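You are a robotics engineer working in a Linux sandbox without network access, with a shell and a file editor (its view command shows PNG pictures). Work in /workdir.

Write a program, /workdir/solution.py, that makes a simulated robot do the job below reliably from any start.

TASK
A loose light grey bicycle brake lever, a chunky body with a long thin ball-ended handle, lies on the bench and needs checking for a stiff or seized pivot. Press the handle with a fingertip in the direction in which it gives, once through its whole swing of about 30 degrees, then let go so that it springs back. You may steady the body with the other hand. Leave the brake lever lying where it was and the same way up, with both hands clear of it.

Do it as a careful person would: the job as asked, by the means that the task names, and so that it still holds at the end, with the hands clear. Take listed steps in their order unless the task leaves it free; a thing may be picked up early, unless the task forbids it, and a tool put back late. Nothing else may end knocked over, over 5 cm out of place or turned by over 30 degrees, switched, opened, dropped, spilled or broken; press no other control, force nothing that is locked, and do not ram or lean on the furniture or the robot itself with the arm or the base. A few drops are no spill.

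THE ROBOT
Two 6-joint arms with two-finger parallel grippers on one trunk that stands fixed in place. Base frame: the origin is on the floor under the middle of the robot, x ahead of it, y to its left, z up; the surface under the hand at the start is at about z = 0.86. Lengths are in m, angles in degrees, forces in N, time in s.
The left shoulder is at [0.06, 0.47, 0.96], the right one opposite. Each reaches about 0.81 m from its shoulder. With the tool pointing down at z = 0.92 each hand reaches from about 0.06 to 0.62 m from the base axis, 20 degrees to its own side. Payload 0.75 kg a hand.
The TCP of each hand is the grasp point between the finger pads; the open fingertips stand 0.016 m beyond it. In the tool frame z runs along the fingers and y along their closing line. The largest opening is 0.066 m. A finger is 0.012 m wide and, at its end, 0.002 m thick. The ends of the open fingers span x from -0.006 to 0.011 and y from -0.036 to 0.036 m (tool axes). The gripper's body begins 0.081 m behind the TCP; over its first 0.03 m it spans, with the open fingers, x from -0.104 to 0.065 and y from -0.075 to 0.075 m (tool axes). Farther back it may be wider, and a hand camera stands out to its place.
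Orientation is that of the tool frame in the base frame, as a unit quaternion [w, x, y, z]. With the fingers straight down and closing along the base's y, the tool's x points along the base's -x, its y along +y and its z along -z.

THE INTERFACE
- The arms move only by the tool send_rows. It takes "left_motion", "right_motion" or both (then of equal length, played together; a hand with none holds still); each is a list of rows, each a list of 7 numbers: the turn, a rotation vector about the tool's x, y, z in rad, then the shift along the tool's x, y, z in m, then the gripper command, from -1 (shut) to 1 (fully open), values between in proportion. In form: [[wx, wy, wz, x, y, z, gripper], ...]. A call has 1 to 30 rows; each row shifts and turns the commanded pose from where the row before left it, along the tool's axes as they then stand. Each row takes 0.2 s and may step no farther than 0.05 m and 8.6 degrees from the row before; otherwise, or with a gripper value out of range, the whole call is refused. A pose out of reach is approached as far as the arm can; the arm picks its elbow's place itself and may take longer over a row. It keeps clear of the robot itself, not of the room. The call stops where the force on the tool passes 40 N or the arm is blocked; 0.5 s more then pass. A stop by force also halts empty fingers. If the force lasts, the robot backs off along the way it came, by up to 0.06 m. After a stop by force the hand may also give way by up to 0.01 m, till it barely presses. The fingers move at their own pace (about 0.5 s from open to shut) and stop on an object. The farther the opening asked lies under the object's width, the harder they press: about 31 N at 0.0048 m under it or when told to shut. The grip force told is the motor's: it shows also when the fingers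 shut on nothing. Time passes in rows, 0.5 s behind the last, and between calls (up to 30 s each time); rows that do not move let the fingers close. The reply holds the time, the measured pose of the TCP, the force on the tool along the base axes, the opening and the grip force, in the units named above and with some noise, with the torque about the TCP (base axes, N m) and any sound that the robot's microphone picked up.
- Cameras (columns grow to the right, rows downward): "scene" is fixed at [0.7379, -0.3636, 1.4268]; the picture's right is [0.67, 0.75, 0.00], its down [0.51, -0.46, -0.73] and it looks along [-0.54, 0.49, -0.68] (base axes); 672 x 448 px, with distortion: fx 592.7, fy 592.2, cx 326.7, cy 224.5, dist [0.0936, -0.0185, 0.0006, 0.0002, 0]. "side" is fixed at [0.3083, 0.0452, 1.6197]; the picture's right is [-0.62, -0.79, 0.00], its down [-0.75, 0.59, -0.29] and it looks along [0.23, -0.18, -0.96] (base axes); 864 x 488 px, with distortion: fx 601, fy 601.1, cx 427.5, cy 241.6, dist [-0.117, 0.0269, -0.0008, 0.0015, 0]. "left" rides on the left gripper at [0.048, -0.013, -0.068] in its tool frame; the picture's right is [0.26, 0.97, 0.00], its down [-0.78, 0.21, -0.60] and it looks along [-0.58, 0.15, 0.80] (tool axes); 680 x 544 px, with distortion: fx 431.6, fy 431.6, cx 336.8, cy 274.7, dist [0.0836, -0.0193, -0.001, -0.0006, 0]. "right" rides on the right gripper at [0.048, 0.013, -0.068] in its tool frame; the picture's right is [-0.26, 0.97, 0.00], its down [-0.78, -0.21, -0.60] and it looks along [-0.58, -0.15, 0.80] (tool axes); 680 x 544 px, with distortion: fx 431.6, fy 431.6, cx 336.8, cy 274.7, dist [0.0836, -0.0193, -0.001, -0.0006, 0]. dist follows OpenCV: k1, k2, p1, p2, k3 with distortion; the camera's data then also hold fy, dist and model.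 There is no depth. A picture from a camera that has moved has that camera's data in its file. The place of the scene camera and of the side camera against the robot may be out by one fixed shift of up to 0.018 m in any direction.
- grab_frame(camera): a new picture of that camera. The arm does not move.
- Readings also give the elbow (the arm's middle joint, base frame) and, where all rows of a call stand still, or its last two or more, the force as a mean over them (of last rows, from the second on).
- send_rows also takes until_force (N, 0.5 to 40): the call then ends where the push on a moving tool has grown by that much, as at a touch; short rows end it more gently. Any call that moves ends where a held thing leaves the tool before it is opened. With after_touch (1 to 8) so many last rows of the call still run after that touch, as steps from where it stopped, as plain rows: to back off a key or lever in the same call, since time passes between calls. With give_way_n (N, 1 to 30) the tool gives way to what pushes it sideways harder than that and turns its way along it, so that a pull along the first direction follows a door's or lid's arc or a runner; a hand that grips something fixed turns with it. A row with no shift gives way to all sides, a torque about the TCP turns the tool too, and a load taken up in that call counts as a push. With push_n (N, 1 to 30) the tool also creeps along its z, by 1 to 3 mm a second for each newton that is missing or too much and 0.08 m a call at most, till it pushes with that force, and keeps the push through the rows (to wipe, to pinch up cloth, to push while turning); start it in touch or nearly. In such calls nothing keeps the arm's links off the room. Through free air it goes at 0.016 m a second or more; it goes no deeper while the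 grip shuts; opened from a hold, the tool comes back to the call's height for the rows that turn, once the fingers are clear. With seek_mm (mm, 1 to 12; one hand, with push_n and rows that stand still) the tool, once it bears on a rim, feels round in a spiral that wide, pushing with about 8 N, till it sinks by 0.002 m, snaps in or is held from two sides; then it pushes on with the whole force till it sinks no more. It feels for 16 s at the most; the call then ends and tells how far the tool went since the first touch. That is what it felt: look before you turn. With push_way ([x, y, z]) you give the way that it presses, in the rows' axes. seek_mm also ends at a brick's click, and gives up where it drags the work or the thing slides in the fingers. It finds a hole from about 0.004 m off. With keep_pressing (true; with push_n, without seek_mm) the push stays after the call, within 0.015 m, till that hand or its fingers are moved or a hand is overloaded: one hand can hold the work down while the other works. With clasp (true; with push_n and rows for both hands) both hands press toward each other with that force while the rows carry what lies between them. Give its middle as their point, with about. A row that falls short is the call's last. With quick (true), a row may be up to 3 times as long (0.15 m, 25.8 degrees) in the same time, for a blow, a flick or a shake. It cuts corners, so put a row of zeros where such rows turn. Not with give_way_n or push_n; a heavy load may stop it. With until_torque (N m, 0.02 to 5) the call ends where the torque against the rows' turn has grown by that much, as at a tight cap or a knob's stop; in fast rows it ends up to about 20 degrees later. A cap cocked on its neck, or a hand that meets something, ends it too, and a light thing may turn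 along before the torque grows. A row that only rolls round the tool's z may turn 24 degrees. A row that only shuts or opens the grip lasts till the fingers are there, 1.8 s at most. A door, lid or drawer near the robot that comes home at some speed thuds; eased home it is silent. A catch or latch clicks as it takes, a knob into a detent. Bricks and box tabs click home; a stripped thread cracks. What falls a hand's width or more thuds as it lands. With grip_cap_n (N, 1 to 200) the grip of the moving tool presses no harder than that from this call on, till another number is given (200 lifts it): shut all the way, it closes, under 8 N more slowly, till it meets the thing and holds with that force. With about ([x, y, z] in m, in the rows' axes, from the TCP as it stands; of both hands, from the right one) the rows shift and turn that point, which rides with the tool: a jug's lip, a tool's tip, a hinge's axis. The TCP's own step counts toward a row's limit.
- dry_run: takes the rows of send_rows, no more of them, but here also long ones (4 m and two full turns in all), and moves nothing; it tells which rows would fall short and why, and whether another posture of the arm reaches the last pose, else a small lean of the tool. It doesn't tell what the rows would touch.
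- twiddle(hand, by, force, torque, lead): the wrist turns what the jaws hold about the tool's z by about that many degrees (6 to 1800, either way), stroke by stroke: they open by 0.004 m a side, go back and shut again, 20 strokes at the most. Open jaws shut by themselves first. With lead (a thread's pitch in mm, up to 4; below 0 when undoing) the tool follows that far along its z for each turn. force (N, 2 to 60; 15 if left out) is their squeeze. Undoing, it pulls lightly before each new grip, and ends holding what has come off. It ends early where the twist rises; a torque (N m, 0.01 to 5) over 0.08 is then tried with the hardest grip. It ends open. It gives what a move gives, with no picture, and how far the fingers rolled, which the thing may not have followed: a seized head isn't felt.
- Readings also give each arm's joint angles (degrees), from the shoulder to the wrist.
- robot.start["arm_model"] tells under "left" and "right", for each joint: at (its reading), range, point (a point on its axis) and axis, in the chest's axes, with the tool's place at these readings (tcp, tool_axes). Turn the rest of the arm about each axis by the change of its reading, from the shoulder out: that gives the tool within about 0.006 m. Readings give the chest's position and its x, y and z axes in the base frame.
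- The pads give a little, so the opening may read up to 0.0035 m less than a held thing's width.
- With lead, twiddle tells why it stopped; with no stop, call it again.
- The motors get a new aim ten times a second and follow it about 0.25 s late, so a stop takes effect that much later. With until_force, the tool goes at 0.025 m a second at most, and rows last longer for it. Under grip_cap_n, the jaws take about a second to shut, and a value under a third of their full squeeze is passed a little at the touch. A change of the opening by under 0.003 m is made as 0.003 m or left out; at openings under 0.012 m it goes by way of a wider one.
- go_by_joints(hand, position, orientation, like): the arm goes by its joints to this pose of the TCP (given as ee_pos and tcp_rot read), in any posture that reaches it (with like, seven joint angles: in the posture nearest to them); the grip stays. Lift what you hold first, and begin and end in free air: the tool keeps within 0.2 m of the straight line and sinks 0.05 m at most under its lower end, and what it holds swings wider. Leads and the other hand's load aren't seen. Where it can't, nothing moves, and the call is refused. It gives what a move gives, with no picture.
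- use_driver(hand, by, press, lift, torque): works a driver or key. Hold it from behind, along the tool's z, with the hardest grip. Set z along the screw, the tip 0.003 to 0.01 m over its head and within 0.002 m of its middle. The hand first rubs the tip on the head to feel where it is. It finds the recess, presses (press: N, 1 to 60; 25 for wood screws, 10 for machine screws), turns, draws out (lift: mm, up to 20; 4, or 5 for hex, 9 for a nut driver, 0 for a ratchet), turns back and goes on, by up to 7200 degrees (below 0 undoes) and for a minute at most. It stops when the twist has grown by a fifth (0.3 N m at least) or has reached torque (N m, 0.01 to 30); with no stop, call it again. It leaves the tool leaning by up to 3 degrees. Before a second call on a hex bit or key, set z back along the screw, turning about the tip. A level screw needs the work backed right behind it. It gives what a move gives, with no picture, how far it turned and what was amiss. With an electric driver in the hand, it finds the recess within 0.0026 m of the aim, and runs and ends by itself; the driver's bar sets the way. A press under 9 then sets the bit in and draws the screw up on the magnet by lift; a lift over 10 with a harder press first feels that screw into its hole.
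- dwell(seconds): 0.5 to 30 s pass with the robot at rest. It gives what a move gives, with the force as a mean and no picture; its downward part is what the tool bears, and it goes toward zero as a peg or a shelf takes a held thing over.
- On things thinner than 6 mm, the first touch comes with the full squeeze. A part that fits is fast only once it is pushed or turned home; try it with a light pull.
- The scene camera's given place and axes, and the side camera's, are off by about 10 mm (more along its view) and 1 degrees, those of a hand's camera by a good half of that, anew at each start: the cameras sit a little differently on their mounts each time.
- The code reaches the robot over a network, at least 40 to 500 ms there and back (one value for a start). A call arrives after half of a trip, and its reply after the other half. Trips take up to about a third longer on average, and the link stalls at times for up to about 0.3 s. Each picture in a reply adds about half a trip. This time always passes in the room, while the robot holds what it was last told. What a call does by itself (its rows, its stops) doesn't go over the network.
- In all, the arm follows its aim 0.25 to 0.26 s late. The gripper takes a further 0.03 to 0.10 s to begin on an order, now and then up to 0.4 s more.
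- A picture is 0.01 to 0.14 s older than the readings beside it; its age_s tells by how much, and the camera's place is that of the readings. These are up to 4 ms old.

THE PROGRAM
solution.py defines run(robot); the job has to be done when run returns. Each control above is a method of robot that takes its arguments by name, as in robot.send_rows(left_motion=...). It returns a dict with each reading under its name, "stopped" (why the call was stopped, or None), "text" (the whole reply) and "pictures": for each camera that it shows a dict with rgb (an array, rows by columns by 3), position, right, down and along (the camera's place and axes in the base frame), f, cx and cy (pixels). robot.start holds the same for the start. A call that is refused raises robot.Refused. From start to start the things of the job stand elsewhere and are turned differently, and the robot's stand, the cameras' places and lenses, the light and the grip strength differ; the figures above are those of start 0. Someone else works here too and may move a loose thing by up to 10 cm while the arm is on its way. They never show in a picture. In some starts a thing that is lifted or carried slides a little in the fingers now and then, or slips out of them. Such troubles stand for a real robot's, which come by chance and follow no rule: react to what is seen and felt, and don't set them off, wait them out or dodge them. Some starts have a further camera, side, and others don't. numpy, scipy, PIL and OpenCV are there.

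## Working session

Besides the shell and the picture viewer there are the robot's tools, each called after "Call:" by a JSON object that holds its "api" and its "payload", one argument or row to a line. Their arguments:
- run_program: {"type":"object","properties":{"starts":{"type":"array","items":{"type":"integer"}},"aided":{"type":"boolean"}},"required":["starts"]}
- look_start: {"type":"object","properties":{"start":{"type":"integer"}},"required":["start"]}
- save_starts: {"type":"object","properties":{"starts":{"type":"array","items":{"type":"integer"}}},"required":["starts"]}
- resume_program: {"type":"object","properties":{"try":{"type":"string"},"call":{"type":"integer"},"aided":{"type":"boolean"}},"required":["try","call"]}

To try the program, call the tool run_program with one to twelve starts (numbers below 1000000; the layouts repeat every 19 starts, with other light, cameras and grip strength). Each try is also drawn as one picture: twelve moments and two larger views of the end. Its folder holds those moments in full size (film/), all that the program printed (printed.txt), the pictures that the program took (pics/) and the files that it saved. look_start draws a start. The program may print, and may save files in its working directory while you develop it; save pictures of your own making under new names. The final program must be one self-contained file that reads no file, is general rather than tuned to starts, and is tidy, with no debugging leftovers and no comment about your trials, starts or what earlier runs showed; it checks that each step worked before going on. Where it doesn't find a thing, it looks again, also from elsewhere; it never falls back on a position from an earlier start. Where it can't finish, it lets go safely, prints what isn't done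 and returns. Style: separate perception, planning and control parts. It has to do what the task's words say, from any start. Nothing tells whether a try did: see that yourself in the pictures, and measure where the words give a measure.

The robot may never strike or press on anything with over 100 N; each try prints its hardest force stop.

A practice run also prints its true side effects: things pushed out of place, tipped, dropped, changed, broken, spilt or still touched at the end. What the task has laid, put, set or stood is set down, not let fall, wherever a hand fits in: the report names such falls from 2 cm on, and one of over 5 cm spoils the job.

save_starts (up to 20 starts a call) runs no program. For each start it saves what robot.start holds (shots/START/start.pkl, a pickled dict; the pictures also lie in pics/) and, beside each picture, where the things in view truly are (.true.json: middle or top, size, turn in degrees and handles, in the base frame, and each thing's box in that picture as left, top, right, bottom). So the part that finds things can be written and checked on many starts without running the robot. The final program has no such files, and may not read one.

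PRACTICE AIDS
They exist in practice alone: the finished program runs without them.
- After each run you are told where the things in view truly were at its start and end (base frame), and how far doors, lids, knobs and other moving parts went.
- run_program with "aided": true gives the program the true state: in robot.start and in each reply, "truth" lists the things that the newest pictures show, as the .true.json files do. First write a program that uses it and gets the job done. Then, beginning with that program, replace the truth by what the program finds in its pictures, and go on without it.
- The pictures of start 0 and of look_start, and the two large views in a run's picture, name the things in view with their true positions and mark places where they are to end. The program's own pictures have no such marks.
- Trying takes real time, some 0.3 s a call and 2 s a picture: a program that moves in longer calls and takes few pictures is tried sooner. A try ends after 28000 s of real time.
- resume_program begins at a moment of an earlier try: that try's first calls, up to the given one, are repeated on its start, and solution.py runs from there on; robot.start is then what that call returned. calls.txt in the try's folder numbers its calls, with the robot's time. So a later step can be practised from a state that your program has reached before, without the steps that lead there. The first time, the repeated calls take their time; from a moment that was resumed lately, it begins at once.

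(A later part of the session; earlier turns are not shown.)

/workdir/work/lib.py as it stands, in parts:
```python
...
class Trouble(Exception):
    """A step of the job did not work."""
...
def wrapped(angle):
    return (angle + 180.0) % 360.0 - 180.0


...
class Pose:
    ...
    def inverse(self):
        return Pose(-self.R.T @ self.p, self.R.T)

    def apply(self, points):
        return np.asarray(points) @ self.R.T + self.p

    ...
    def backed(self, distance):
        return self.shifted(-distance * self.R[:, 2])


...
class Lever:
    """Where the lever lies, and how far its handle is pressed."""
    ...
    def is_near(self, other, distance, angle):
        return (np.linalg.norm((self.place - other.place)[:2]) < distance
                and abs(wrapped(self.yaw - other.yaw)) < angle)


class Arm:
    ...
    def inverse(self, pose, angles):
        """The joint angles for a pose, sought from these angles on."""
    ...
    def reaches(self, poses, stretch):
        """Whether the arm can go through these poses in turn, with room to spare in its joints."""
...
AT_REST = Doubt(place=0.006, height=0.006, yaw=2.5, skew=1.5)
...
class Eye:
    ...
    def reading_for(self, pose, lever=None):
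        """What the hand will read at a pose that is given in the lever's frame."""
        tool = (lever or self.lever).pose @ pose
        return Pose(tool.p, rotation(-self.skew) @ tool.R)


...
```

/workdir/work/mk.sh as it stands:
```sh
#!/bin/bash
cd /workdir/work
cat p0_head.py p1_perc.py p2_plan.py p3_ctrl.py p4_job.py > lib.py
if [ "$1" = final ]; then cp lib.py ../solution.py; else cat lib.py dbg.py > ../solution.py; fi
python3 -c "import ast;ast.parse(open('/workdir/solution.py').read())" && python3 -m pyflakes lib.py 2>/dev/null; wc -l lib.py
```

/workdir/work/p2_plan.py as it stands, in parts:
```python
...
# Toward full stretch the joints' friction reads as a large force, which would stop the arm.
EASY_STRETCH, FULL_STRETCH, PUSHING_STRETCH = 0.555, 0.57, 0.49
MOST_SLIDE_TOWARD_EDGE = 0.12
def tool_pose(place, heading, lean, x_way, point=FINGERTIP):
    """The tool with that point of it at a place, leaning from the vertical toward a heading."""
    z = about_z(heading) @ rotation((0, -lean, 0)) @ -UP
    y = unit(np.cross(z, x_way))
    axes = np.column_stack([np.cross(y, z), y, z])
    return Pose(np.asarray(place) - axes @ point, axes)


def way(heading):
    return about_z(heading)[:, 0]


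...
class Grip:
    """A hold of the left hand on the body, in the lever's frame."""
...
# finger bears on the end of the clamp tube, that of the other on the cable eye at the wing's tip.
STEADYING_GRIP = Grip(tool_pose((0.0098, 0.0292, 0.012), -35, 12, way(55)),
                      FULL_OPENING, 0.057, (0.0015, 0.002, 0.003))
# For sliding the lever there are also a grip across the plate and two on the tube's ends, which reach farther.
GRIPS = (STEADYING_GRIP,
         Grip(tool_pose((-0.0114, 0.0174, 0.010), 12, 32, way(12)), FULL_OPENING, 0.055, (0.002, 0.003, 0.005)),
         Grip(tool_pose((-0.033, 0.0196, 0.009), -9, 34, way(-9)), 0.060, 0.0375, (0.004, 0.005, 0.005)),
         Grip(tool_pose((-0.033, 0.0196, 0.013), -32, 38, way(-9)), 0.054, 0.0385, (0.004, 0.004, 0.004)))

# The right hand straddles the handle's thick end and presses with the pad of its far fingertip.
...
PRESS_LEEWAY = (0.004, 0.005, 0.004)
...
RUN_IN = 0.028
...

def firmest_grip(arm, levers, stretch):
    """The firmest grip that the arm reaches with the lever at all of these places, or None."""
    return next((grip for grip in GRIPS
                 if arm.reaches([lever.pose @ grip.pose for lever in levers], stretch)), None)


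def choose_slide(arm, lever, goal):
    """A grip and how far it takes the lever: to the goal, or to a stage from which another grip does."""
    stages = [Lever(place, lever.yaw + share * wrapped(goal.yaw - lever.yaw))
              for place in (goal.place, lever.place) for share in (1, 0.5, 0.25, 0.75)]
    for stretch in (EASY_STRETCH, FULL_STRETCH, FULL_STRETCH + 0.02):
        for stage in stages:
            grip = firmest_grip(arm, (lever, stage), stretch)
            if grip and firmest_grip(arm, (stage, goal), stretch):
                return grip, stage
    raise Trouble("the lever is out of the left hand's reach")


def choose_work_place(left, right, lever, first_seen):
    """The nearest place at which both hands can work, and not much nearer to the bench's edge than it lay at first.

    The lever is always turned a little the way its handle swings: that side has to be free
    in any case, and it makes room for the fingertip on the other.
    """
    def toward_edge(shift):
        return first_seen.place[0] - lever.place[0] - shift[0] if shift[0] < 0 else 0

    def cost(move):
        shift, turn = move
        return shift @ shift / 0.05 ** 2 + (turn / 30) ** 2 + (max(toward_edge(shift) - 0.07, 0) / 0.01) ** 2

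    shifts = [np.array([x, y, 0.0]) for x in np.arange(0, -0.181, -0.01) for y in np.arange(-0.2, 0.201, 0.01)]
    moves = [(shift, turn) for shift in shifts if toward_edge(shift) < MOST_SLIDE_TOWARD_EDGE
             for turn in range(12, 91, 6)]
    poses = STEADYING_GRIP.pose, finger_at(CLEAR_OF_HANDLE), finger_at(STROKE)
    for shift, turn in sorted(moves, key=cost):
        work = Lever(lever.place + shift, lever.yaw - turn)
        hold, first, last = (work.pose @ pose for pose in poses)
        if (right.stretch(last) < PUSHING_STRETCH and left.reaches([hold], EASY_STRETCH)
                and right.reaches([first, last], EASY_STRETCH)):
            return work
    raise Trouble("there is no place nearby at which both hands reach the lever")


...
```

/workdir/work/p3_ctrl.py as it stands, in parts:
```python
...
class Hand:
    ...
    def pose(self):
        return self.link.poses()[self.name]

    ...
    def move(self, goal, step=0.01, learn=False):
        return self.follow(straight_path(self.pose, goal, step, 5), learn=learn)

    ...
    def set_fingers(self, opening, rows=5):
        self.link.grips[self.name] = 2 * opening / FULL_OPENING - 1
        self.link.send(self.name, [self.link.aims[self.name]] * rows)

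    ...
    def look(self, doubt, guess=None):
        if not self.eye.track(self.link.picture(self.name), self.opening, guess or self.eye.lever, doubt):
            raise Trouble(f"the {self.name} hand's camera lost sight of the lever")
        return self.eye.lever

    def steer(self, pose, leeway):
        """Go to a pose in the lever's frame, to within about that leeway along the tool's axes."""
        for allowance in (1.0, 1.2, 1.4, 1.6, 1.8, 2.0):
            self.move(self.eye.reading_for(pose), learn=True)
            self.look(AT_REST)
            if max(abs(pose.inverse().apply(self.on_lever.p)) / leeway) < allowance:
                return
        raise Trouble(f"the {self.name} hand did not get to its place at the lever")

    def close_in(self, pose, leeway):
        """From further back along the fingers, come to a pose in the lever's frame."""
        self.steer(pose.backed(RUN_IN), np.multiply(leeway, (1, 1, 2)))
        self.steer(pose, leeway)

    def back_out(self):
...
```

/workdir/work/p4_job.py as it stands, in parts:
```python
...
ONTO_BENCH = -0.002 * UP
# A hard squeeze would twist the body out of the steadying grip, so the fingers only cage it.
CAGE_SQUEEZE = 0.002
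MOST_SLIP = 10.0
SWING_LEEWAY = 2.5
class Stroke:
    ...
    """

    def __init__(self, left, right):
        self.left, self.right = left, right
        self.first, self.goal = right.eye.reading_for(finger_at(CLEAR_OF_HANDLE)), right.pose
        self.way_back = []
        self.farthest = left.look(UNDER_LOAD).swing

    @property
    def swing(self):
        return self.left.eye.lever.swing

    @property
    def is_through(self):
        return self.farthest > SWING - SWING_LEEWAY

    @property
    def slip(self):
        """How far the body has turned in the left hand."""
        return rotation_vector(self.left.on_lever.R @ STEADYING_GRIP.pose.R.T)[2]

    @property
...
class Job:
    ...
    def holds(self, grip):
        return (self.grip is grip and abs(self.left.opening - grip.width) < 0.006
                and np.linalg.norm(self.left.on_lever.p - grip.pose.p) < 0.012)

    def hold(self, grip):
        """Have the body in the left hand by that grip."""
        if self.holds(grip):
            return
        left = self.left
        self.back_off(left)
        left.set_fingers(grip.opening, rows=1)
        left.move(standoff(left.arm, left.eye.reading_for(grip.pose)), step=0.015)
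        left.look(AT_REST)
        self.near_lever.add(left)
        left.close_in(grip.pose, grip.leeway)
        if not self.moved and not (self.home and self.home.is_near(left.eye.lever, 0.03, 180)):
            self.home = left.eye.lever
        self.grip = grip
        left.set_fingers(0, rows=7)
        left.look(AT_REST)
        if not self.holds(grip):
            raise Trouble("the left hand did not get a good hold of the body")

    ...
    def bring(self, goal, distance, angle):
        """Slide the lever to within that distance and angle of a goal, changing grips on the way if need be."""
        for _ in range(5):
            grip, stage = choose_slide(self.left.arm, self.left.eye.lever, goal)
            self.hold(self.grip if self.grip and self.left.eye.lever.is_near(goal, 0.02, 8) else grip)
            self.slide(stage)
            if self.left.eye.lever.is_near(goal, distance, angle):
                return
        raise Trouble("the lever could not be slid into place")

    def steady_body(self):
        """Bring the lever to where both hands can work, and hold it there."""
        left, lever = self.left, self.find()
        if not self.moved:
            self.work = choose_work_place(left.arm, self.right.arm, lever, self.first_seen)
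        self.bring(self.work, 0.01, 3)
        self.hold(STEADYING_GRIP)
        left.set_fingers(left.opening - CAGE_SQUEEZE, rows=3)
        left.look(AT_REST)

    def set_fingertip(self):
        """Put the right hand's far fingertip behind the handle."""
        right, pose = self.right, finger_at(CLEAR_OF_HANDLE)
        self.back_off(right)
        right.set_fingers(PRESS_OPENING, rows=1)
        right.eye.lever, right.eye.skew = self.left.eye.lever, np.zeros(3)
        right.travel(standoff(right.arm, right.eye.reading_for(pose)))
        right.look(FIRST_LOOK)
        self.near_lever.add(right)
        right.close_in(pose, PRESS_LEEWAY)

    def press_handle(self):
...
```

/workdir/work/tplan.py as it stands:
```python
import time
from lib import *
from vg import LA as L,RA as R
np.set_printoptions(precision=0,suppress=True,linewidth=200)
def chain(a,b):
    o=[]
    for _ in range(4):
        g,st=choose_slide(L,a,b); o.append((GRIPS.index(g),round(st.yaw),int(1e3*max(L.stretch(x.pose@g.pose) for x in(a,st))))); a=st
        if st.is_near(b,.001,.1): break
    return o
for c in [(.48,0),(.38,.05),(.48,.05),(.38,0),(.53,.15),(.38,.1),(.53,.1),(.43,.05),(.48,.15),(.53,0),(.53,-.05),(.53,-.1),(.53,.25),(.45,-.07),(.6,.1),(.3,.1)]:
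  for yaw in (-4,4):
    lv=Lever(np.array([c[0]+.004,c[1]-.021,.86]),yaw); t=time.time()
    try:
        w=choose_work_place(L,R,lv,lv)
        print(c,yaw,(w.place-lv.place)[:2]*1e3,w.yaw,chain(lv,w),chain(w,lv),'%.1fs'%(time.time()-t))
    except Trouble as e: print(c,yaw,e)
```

```bash
cd /workdir/work && python3 - <<'E'
def sub(f,a,b):
    s=open(f).read(); assert s.count(a)==1,(f,a,s.count(a)); open(f,'w').write(s.replace(a,b))
sub('p2_plan.py','tool_pose((0.0098, 0.0292, 0.012), -35, 12, way(55))','tool_pose((0.0084, 0.0302, 0.0118), -35, 12, way(55))')
sub('p2_plan.py','tool_pose((-0.033, 0.0196, 0.009), -9, 34, way(-9))','tool_pose((-0.033, 0.0196, 0.011), -9, 38, way(-9))')
sub('p2_plan.py','''# For sliding the lever there are also a grip across the plate and two on the tube's ends, which reach farther.
''','''# For sliding the lever, a grip across the plate and one on the tube's ends reach farther.
''')
sub('p2_plan.py',''', 0.060, 0.0375, (0.004, 0.005, 0.005)),
         Grip(tool_pose((-0.033, 0.0196, 0.013), -32, 38, way(-9)), 0.054, 0.0385, (0.004, 0.004, 0.004)))
''',''', 0.060, 0.0375, (0.004, 0.005, 0.004)))
# A slanting grip on the tube reaches farthest, but it tips the lever a little.
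SLANTING_GRIP = Grip(tool_pose((-0.033, 0.0196, 0.013), -32, 38, way(-9)), 0.054, 0.0385, (0.004, 0.004, 0.004))
''')
s=open('p2_plan.py').read()
i=s.index('def firmest_grip'); j=s.index('def choose_work_place')
s=s[:i]+'''def choose_slide(arm, lever, goal):
    """A grip and how far it takes the lever: to the goal, or to a stage from which another grip does."""
    stages = [Lever(place, lever.yaw + share * wrapped(goal.yaw - lever.yaw))
              for place in (goal.place, lever.place) for share in (1, 0.5, 0.25, 0.75)]
    for grips, stretch in ((GRIPS, EASY_STRETCH), (GRIPS, FULL_STRETCH),
                           ((*GRIPS, SLANTING_GRIP), FULL_STRETCH), ((*GRIPS, SLANTING_GRIP), UTMOST_STRETCH)):
        for stage in stages:
            there, onward = ([grip for grip in grips if arm.reaches([end.pose @ grip.pose for end in leg], stretch)]
                             for leg in ((lever, stage), (stage, goal)))
            if there and onward:
                return there[0], stage
    raise Trouble("the lever is out of the left hand's reach")


'''+s[j:]
s=s.replace('EASY_STRETCH, FULL_STRETCH, PUSHING_STRETCH = 0.555, 0.57, 0.49','PUSHING_STRETCH, EASY_STRETCH, FULL_STRETCH, UTMOST_STRETCH = 0.49, 0.555, 0.57, 0.59')
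open('p2_plan.py','w').write(s)

sub('p3_ctrl.py','''    @property
    def angles(self):''','''    @property
    def squeeze(self):
        return self.link.reply[f"{self.name}_finger_force"]

    @property
    def angles(self):''')
sub('p3_ctrl.py','''            self.move(self.eye.reading_for(pose), learn=True)
            self.look(AT_REST)
''','''            goal = self.eye.reading_for(pose)
            self.move(goal, learn=True)
            if goal.inverse().apply(self.pose.p)[2] < -RUN_IN / 2:
                raise Trouble(f"the {self.name} hand's fingers came down on the lever")
            self.look(AT_REST)
''')
sub('p3_ctrl.py','''    def close_in(self, pose, leeway):
        """From further back along the fingers, come to a pose in the lever's frame."""
        self.steer(pose.backed(RUN_IN), np.multiply(leeway, (1, 1, 2)))
        self.steer(pose, leeway)
''','''    def line_up(self, pose, leeway):
        """Stand just clear of the lever, with the fingers pointing at a pose in its frame."""
        self.steer(pose.backed(RUN_IN), np.multiply(leeway, (1, 1, 2)))
''')
sub('p4_job.py','''# A hard squeeze would twist the body out of the steadying grip, so the fingers only cage it.
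CAGE_SQUEEZE = 0.002
''','''# How far under the body's width the fingers are set. A lasting firm squeeze would twist
# the body out of the steadying grip, so there they only cage it.
FIRM_SQUEEZE, CAGE_SQUEEZE = 0.006, 0.002
''')
sub('p4_job.py','''        return (self.grip is grip and abs(self.left.opening - grip.width) < 0.006
                and''','''        return (self.grip is grip and self.left.squeeze > 1.5 and abs(self.left.opening - grip.width) < 0.004
                and''')
sub('p4_job.py','''        left.close_in(grip.pose, grip.leeway)
        if not self.moved and not (self.home and self.home.is_near(left.eye.lever, 0.03, 180)):
            self.home = left.eye.lever
        self.grip = grip
        left.set_fingers(0, rows=7)
        left.look(AT_REST)
''','''        left.line_up(grip.pose, grip.leeway)
        if not self.moved and not (self.home and self.home.is_near(left.eye.lever, 0.03, 180)):
            self.home = left.eye.lever
        left.steer(grip.pose, grip.leeway)
        self.grip = grip
        left.set_fingers(grip.width - FIRM_SQUEEZE)
        if grip is STEADYING_GRIP:
            left.set_fingers(left.opening - CAGE_SQUEEZE, rows=3)
        left.look(AT_REST)
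''')
sub('p4_job.py','''        for _ in range(5):
            grip, stage''','''        for allowance in (1.0, 1.0, 1.3, 1.7, 2.0, 2.0):
            grip, stage''')
sub('p4_job.py','''is_near(goal, distance, angle):''','''is_near(goal, allowance * distance, allowance * angle):''')
sub('p4_job.py','''"""Slide the lever to within that distance and angle of a goal, changing grips on the way if need be."""''','''"""Slide the lever to within about that distance and angle of a goal, changing grips if need be."""''')
sub('p4_job.py','''        self.hold(STEADYING_GRIP)
        left.set_fingers(left.opening - CAGE_SQUEEZE, rows=3)
        left.look(AT_REST)
''','''        self.hold(STEADYING_GRIP)
''')
sub('p4_job.py','''        right.close_in(pose, PRESS_LEEWAY)
''','''        right.line_up(pose, PRESS_LEEWAY)
        right.steer(pose, PRESS_LEEWAY)
''')
for f in('tmc.py','tplan.py'):
    s=open(f).read().replace('GRIPS.index(g)','(*GRIPS,SLANTING_GRIP).index(g)'); open(f,'w').write(s)
E
./mk.sh; time python3 tmc.py 0 380; sed -n '/def steady_body/,/def set_fingertip/p' p4_job.py
```

```text
1124 lib.py
(0.48, 0) 40 / 40 x -70 max st 554 >570: 0 [(('2', '2'), 36), (('2', '12'), 3), (('20', '2'), 1)]
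(0.38, 0.05) 20 / 20 x -20 max st 523 >570: 0 [(('0', '0'), 20)]
(0.48, 0.05) 120 / 120 x -60 max st 554 >570: 0 [(('1', '1'), 108), (('0', '0'), 5), (('2', '2'), 4), (('20', '2'), 1), (('20', '12'), 1), (('2', '12'), 1)]
(0.38, 0) 20 / 20 x -20 max st 554 >570: 0 [(('0', '0'), 19), (('0', '1'), 1)]
(0.53, 0.15) 40 / 40 x -80 max st 565 >570: 0 [(('0', '0'), 40)]
(0.38, 0.1) 20 / 20 x -20 max st 493 >570: 0 [(('0', '0'), 20)]
(0.53, 0.1) 40 / 40 x -89 max st 569 >570: 0 [(('1', '1'), 14), (('10', '01'), 9), (('10', '1'), 6), (('1', '01'), 4), (('10', '0'), 4), (('1', '0'), 2)]
(0.43, 0.05) 40 / 40 x -30 max st 554 >570: 0 [(('0', '0'), 36), (('0', '1'), 4)]
(0.48, 0.15) 20 / 20 x -49 max st 560 >570: 0 [(('0', '0'), 20)]
(0.53, 0) 20 / 20 x -99 max st 567 >570: 0 [(('20', '02'), 15), (('20', '12'), 3), (('2', '2'), 1), (('2', '12'), 1)]
    def steady_body(self):
        """Bring the lever to where both hands can work, and hold it there."""
        left, lever = self.left, self.find()
        if not self.moved:
            self.work = choose_work_place(left.arm, self.right.arm, lever, self.first_seen)
        self.bring(self.work, 0.01, 3)
        self.hold(STEADYING_GRIP)

    def set_fingertip(self):
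real	0m36.569s
user	1m11.544s
sys	0m0.107s
```

Call:
{"api": "run_program", "payload": {
  "starts": [34,54,47,43,50,49,42,45],
  "aided": true
}}

```text
start 34: the program ran to its end; ended at 115 s after 84 calls; force stops 0; side effects: none; picture: runs/025_start34/film.png
truly, at the start (base frame, m): brake lever arm middle [0.549, 0.092, 0.903], turned to -0.0 degrees (shut 0.0, open 30.0); brake lever middle [0.48, 0.15, 0.882], turned -90.0 degrees; sanding block middle [0.64, -0.13, 0.875], turned -170.0 degrees; spanner middle [0.63, 0.32, 0.864], turned -96.0 degrees; right bench drawer middle [0.524, -0.15, 0.723], slid to 0.0 (shut 0.0, open 0.34)
truly, at the end (base frame, m): brake lever arm middle [0.549, 0.085, 0.903], turned to -0.0 degrees (shut 0.0, open 30.0); brake lever middle [0.481, 0.144, 0.882], turned -91.0 degrees; short mudguard middle [0.44, -0.45, 0.886], turned -92.0 degrees; spanner middle [0.63, 0.32, 0.864], turned -96.0 degrees; sanding block middle [0.64, -0.13, 0.875], turned -170.0 degrees; right bench drawer middle [0.524, -0.15, 0.723], slid to 0.0 (shut 0.0, open 0.34); hex key middle [0.71, 0.36, 0.862], turned -110.0 degrees; scooter wheel middle [0.71, 0.1, 0.885], turned -180.0 degrees
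truly, parts that move: brake lever arm turns from 0 (shut) to 30 (open) degrees: -0 at the start, -0 to 30 on the way, -0 at the end; right bench drawer slides from 0 (shut) to 340 (open) mm: 0 at the start, 0 to 0 on the way, 0 at the end
The handle gave 32 degrees.
The handle sprang back.
The lever lies where it was.

start 54: the program ran to its end; ended at 157 s after 116 calls; force stops 0; side effects: none; picture: runs/025_start54/film.png
truly, at the start (base frame, m): brake lever arm middle [0.599, -0.059, 0.903], turned to -0.0 degrees (shut 0.0, open 30.0); brake lever middle [0.53, 0.0, 0.882], turned -90.0 degrees; spanner middle [0.68, 0.17, 0.864], turned -96.0 degrees; sanding block middle [0.69, -0.28, 0.875], turned -170.0 degrees; right bench drawer middle [0.574, -0.3, 0.723], slid to 0.0 (shut 0.0, open 0.34); hex key middle [0.76, 0.21, 0.862], turned -110.0 degrees
truly, at the end (base frame, m): brake lever arm middle [0.597, -0.061, 0.903], turned to -0.0 degrees (shut 0.0, open 30.0); brake lever middle [0.528, -0.002, 0.882], turned -90.0 degrees; sanding block middle [0.69, -0.28, 0.875], turned -170.0 degrees; short mudguard middle [0.49, -0.6, 0.886], turned -92.0 degrees; right bench drawer middle [0.574, -0.3, 0.723], slid to 0.0 (shut 0.0, open 0.34); spanner middle [0.68, 0.17, 0.864], turned -96.0 degrees; cross screwdriver middle [0.66, 0.41, 0.875], turned -85.0 degrees
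truly, parts that move: brake lever arm turns from 0 (shut) to 30 (open) degrees: -0 at the start, -0 to 30 on the way, -0 at the end; right bench drawer slides from 0 (shut) to 340 (open) mm: 0 at the start, 0 to 0 on the way, 0 at the end
The handle gave 29 degrees.
The handle sprang back.
The lever lies where it was.

start 47: the program ran to its end; ended at 147 s after 83 calls; force stops 0; side effects: none; picture: runs/025_start47/film.png
truly, at the start (base frame, m): brake lever arm middle [0.599, 0.092, 0.903], turned to -0.0 degrees (shut 0.0, open 30.0); brake lever middle [0.53, 0.15, 0.882], turned -90.0 degrees; sanding block middle [0.69, -0.13, 0.875], turned -170.0 degrees; spanner middle [0.68, 0.32, 0.864], turned -96.0 degrees; right bench drawer middle [0.574, -0.15, 0.723], slid to 0.0 (shut 0.0, open 0.34); short mudguard middle [0.49, -0.45, 0.886], turned -92.0 degrees; scooter wheel middle [0.76, 0.1, 0.885], turned -180.0 degrees
truly, at the end (base frame, m): brake lever arm middle [0.598, 0.092, 0.903], turned to -0.0 degrees (shut 0.0, open 30.0); short mudguard middle [0.49, -0.45, 0.886], turned -92.0 degrees; brake lever middle [0.529, 0.149, 0.882], turned -90.0 degrees; sanding block middle [0.69, -0.13, 0.875], turned -170.0 degrees; right bench drawer middle [0.574, -0.15, 0.723], slid to 0.0 (shut 0.0, open 0.34); spanner middle [0.68, 0.32, 0.864], turned -96.0 degrees
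truly, parts that move: brake lever arm turns from 0 (shut) to 30 (open) degrees: -0 at the start, -0 to 30 on the way, -0 at the end; right bench drawer slides from 0 (shut) to 340 (open) mm: 0 at the start, 0 to 0 on the way, 0 at the end; gauge needle turns from 0 (shut) to 240 (open) degrees: -0 at the start, -0 to -0 on the way, -0 at the end
The handle gave 29 degrees.
The handle sprang back.
The lever lies where it was.

start 43: the program ran to its end; ended at 140 s after 88 calls; force stops 0; side effects: none; picture: runs/025_start43/film.png
truly, at the start (base frame, m): brake lever arm middle [0.599, 0.091, 0.903], turned to -0.0 degrees (shut 0.0, open 30.0); brake lever middle [0.53, 0.15, 0.882], turned -90.0 degrees; sanding block middle [0.69, -0.13, 0.875], turned -170.0 degrees; right bench drawer middle [0.574, -0.15, 0.723], slid to 0.0 (shut 0.0, open 0.34); short mudguard middle [0.49, -0.45, 0.886], turned -92.0 degrees
truly, at the end (base frame, m): brake lever arm middle [0.599, 0.088, 0.903], turned to -0.0 degrees (shut 0.0, open 30.0); brake lever middle [0.53, 0.146, 0.882], turned -90.0 degrees; short mudguard middle [0.49, -0.45, 0.886], turned -92.0 degrees; spanner middle [0.68, 0.32, 0.864], turned -96.0 degrees; sanding block middle [0.69, -0.13, 0.875], turned -170.0 degrees; right bench drawer middle [0.574, -0.15, 0.723], slid to 0.0 (shut 0.0, open 0.34)
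truly, parts that move: brake lever arm turns from 0 (shut) to 30 (open) degrees: -0 at the start, -0 to 30 on the way, -0 at the end; right bench drawer slides from 0 (shut) to 340 (open) mm: 0 at the start, 0 to 0 on the way, 0 at the end
The handle gave 30 degrees.
The handle sprang back.
The lever lies where it was.

start 50: the program ran to its end; ended at 143 s after 93 calls; force stops 0; side effects: none; picture: runs/025_start50/film.png
truly, at the start (base frame, m): brake lever arm middle [0.599, 0.041, 0.903], turned to -0.0 degrees (shut 0.0, open 30.0); brake lever middle [0.53, 0.1, 0.882], turned -90.0 degrees; spanner middle [0.68, 0.27, 0.864], turned -96.0 degrees; hex key middle [0.76, 0.31, 0.862], turned -110.0 degrees; scooter wheel middle [0.76, 0.05, 0.885], turned 180.0 degrees; nut middle [0.74, 0.37, 0.864], turned -140.0 degrees; nut middle [0.74, 0.405, 0.864], turned -160.0 degrees
truly, at the end (base frame, m): brake lever arm middle [0.599, 0.041, 0.903], turned to -0.0 degrees (shut 0.0, open 30.0); brake lever middle [0.53, 0.1, 0.882], turned -90.0 degrees; short mudguard middle [0.49, -0.5, 0.886], turned -92.0 degrees; sanding block middle [0.69, -0.18, 0.875], turned -170.0 degrees; spanner middle [0.68, 0.27, 0.864], turned -96.0 degrees; right bench drawer middle [0.574, -0.2, 0.723], slid to 0.0 (shut 0.0, open 0.34)
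truly, parts that move: brake lever arm turns from 0 (shut) to 30 (open) degrees: -0 at the start, -0 to 30 on the way, -0 at the end; right bench drawer slides from 0 (shut) to 340 (open) mm: 0 at the start, 0 to 0 on the way, 0 at the end
The handle gave 30 degrees.
The handle sprang back.
The lever lies where it was.

start 49: the program ran to its end; ended at 125 s after 96 calls; force stops 0; side effects: none; picture: runs/025_start49/film.png
truly, at the start (base frame, m): brake lever arm middle [0.549, -0.059, 0.903], turned to -0.0 degrees (shut 0.0, open 30.0); brake lever middle [0.48, 0.0, 0.882], turned -90.0 degrees; sanding block middle [0.64, -0.28, 0.875], turned -170.0 degrees; right bench drawer middle [0.524, -0.3, 0.723], slid to 0.0 (shut 0.0, open 0.34); spanner middle [0.63, 0.17, 0.864], turned -96.0 degrees; short mudguard middle [0.44, -0.6, 0.886], turned -92.0 degrees; scooter wheel middle [0.71, -0.05, 0.885], turned 180.0 degrees; sponge middle [0.78, -0.29, 0.876]; hex key middle [0.71, 0.21, 0.862], turned -110.0 degrees; nut middle [0.69, 0.27, 0.864], turned -140.0 degrees; hub nut middle [0.77, 0.095, 0.944], turned 180.0 degrees; nut middle [0.69, 0.305, 0.864], turned -160.0 degrees; wheel hub middle [0.77, 0.095, 0.909], turned 180.0 degrees
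truly, at the end (base frame, m): brake lever arm middle [0.547, -0.061, 0.903], turned to -0.0 degrees (shut 0.0, open 30.0); brake lever middle [0.478, -0.002, 0.882], turned -90.0 degrees; sanding block middle [0.64, -0.28, 0.875], turned -170.0 degrees; right bench drawer middle [0.524, -0.3, 0.723], slid to 0.0 (shut 0.0, open 0.34); spanner middle [0.63, 0.17, 0.864], turned -96.0 degrees; short mudguard middle [0.44, -0.6, 0.886], turned -92.0 degrees; cross screwdriver middle [0.61, 0.41, 0.875], turned -85.0 degrees; nut middle [0.69, 0.27, 0.864], turned -140.0 degrees; nut middle [0.69, 0.305, 0.864], turned -160.0 degrees; hex key middle [0.71, 0.21, 0.862], turned -110.0 degrees; nut middle [0.69, 0.34, 0.864], turned 180.0 degrees
truly, parts that move: brake lever arm turns from 0 (shut) to 30 (open) degrees: -0 at the start, -0 to 30 on the way, -0 at the end; right bench drawer slides from 0 (shut) to 340 (open) mm: 0 at the start, 0 to 0 on the way, 0 at the end; gauge needle turns from 0 (shut) to 240 (open) degrees: -0 at the start, -0 to -0 on the way, -0 at the end
The handle gave 29 degrees.
The handle sprang back.
The lever lies where it was.

start 42: the program ran to its end; ended at 111 s after 84 calls; force stops 0; side effects: none; picture: runs/025_start42/film.png
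truly, at the start (base frame, m): brake lever arm middle [0.449, -0.058, 0.903], turned to -0.0 degrees (shut 0.0, open 30.0); brake lever middle [0.38, 0.0, 0.882], turned -90.0 degrees; sanding block middle [0.54, -0.28, 0.875], turned -170.0 degrees; scooter wheel middle [0.61, -0.05, 0.885], turned 180.0 degrees; right bench drawer middle [0.424, -0.3, 0.723], slid to 0.0 (shut 0.0, open 0.34); spanner middle [0.53, 0.17, 0.864], turned -96.0 degrees; sponge middle [0.68, -0.29, 0.876]; hub nut middle [0.67, 0.095, 0.944], turned 180.0 degrees; hex key middle [0.61, 0.21, 0.862], turned -110.0 degrees; wheel hub middle [0.67, 0.095, 0.909], turned 180.0 degrees; nut middle [0.59, 0.27, 0.864], turned -140.0 degrees
truly, at the end (base frame, m): brake lever arm middle [0.45, -0.06, 0.903], turned to -0.0 degrees (shut 0.0, open 30.0); sanding block middle [0.54, -0.28, 0.875], turned -170.0 degrees; spanner middle [0.53, 0.17, 0.864], turned -96.0 degrees; brake lever middle [0.381, -0.001, 0.882], turned -90.0 degrees; cross screwdriver middle [0.51, 0.41, 0.875], turned -85.0 degrees; right bench drawer middle [0.424, -0.3, 0.723], slid to 0.0 (shut 0.0, open 0.34); nut middle [0.59, 0.27, 0.864], turned -140.0 degrees; hex key middle [0.61, 0.21, 0.862], turned -110.0 degrees; nut middle [0.59, 0.305, 0.864], turned -160.0 degrees; nut middle [0.59, 0.34, 0.864], turned 180.0 degrees; short mudguard middle [0.34, -0.6, 0.886], turned -92.0 degrees; sponge middle [0.68, -0.29, 0.876]; scooter wheel middle [0.61, -0.05, 0.885], turned 180.0 degrees; hub nut middle [0.67, 0.095, 0.944], turned 180.0 degrees; grease tin middle [0.67, 0.31, 0.874], turned 180.0 degrees; wheel hub middle [0.67, 0.095, 0.909], turned 180.0 degrees
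truly, parts that move: brake lever arm turns from 0 (shut) to 30 (open) degrees: -0 at the start, -0 to 30 on the way, -0 at the end; right bench drawer slides from 0 (shut) to 340 (open) mm: 0 at the start, 0 to 0 on the way, 0 at the end; gauge needle turns from 0 (shut) to 240 (open) degrees: -0 at the start, -0 to -0 on the way, -0 at the end
The handle gave 29 degrees.
The handle sprang back.
The lever lies where it was.

start 45: the program ran to its end; ended at 127 s after 83 calls; force stops 0; side effects: none; picture: runs/025_start45/film.png
truly, at the start (base frame, m): brake lever arm middle [0.449, 0.042, 0.903], turned to -0.0 degrees (shut 0.0, open 30.0); brake lever middle [0.38, 0.1, 0.882], turned -90.0 degrees; spanner middle [0.53, 0.27, 0.864], turned -96.0 degrees; hex key middle [0.61, 0.31, 0.862], turned -110.0 degrees; nut middle [0.59, 0.37, 0.864], turned -140.0 degrees; sanding block middle [0.54, -0.18, 0.875], turned -170.0 degrees; hub nut middle [0.67, 0.195, 0.944], turned 180.0 degrees; nut middle [0.59, 0.405, 0.864], turned -160.0 degrees; wheel hub middle [0.67, 0.195, 0.909], turned 180.0 degrees; scooter wheel middle [0.61, 0.05, 0.885], turned 180.0 degrees; nut middle [0.59, 0.44, 0.864], turned 180.0 degrees; cross screwdriver middle [0.51, 0.51, 0.875], turned -85.0 degrees; right bench drawer middle [0.424, -0.2, 0.723], slid to 0.0 (shut 0.0, open 0.34); grease tin middle [0.67, 0.41, 0.874], turned 180.0 degrees
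truly, at the end (base frame, m): brake lever arm middle [0.449, 0.035, 0.903], turned to -0.0 degrees (shut 0.0, open 30.0); brake lever middle [0.38, 0.095, 0.882], turned -91.0 degrees; short mudguard middle [0.34, -0.5, 0.886], turned -92.0 degrees; spanner middle [0.53, 0.27, 0.864], turned -96.0 degrees; sanding block middle [0.54, -0.18, 0.875], turned -170.0 degrees; hex key middle [0.61, 0.31, 0.862], turned -110.0 degrees; right bench drawer middle [0.424, -0.2, 0.723], slid to 0.0 (shut 0.0, open 0.34); hub nut middle [0.67, 0.195, 0.944], turned 180.0 degrees; cross screwdriver middle [0.51, 0.51, 0.875], turned -85.0 degrees; scooter wheel middle [0.61, 0.05, 0.885], turned 180.0 degrees; wheel hub middle [0.67, 0.195, 0.909], turned 180.0 degrees; sponge middle [0.68, -0.19, 0.876]; grease tin middle [0.67, 0.41, 0.874], turned 180.0 degrees
truly, parts that move: brake lever arm turns from 0 (shut) to 30 (open) degrees: -0 at the start, -0 to 30 on the way, -0 at the end; right bench drawer slides from 0 (shut) to 340 (open) mm: 0 at the start, 0 to 0 on the way, 0 at the end; gauge needle turns from 0 (shut) to 240 (open) degrees: -0 at the start, -0 to -0 on the way, -0 at the end
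The handle gave 30 degrees.
The handle sprang back.
The lever lies where it was.
```

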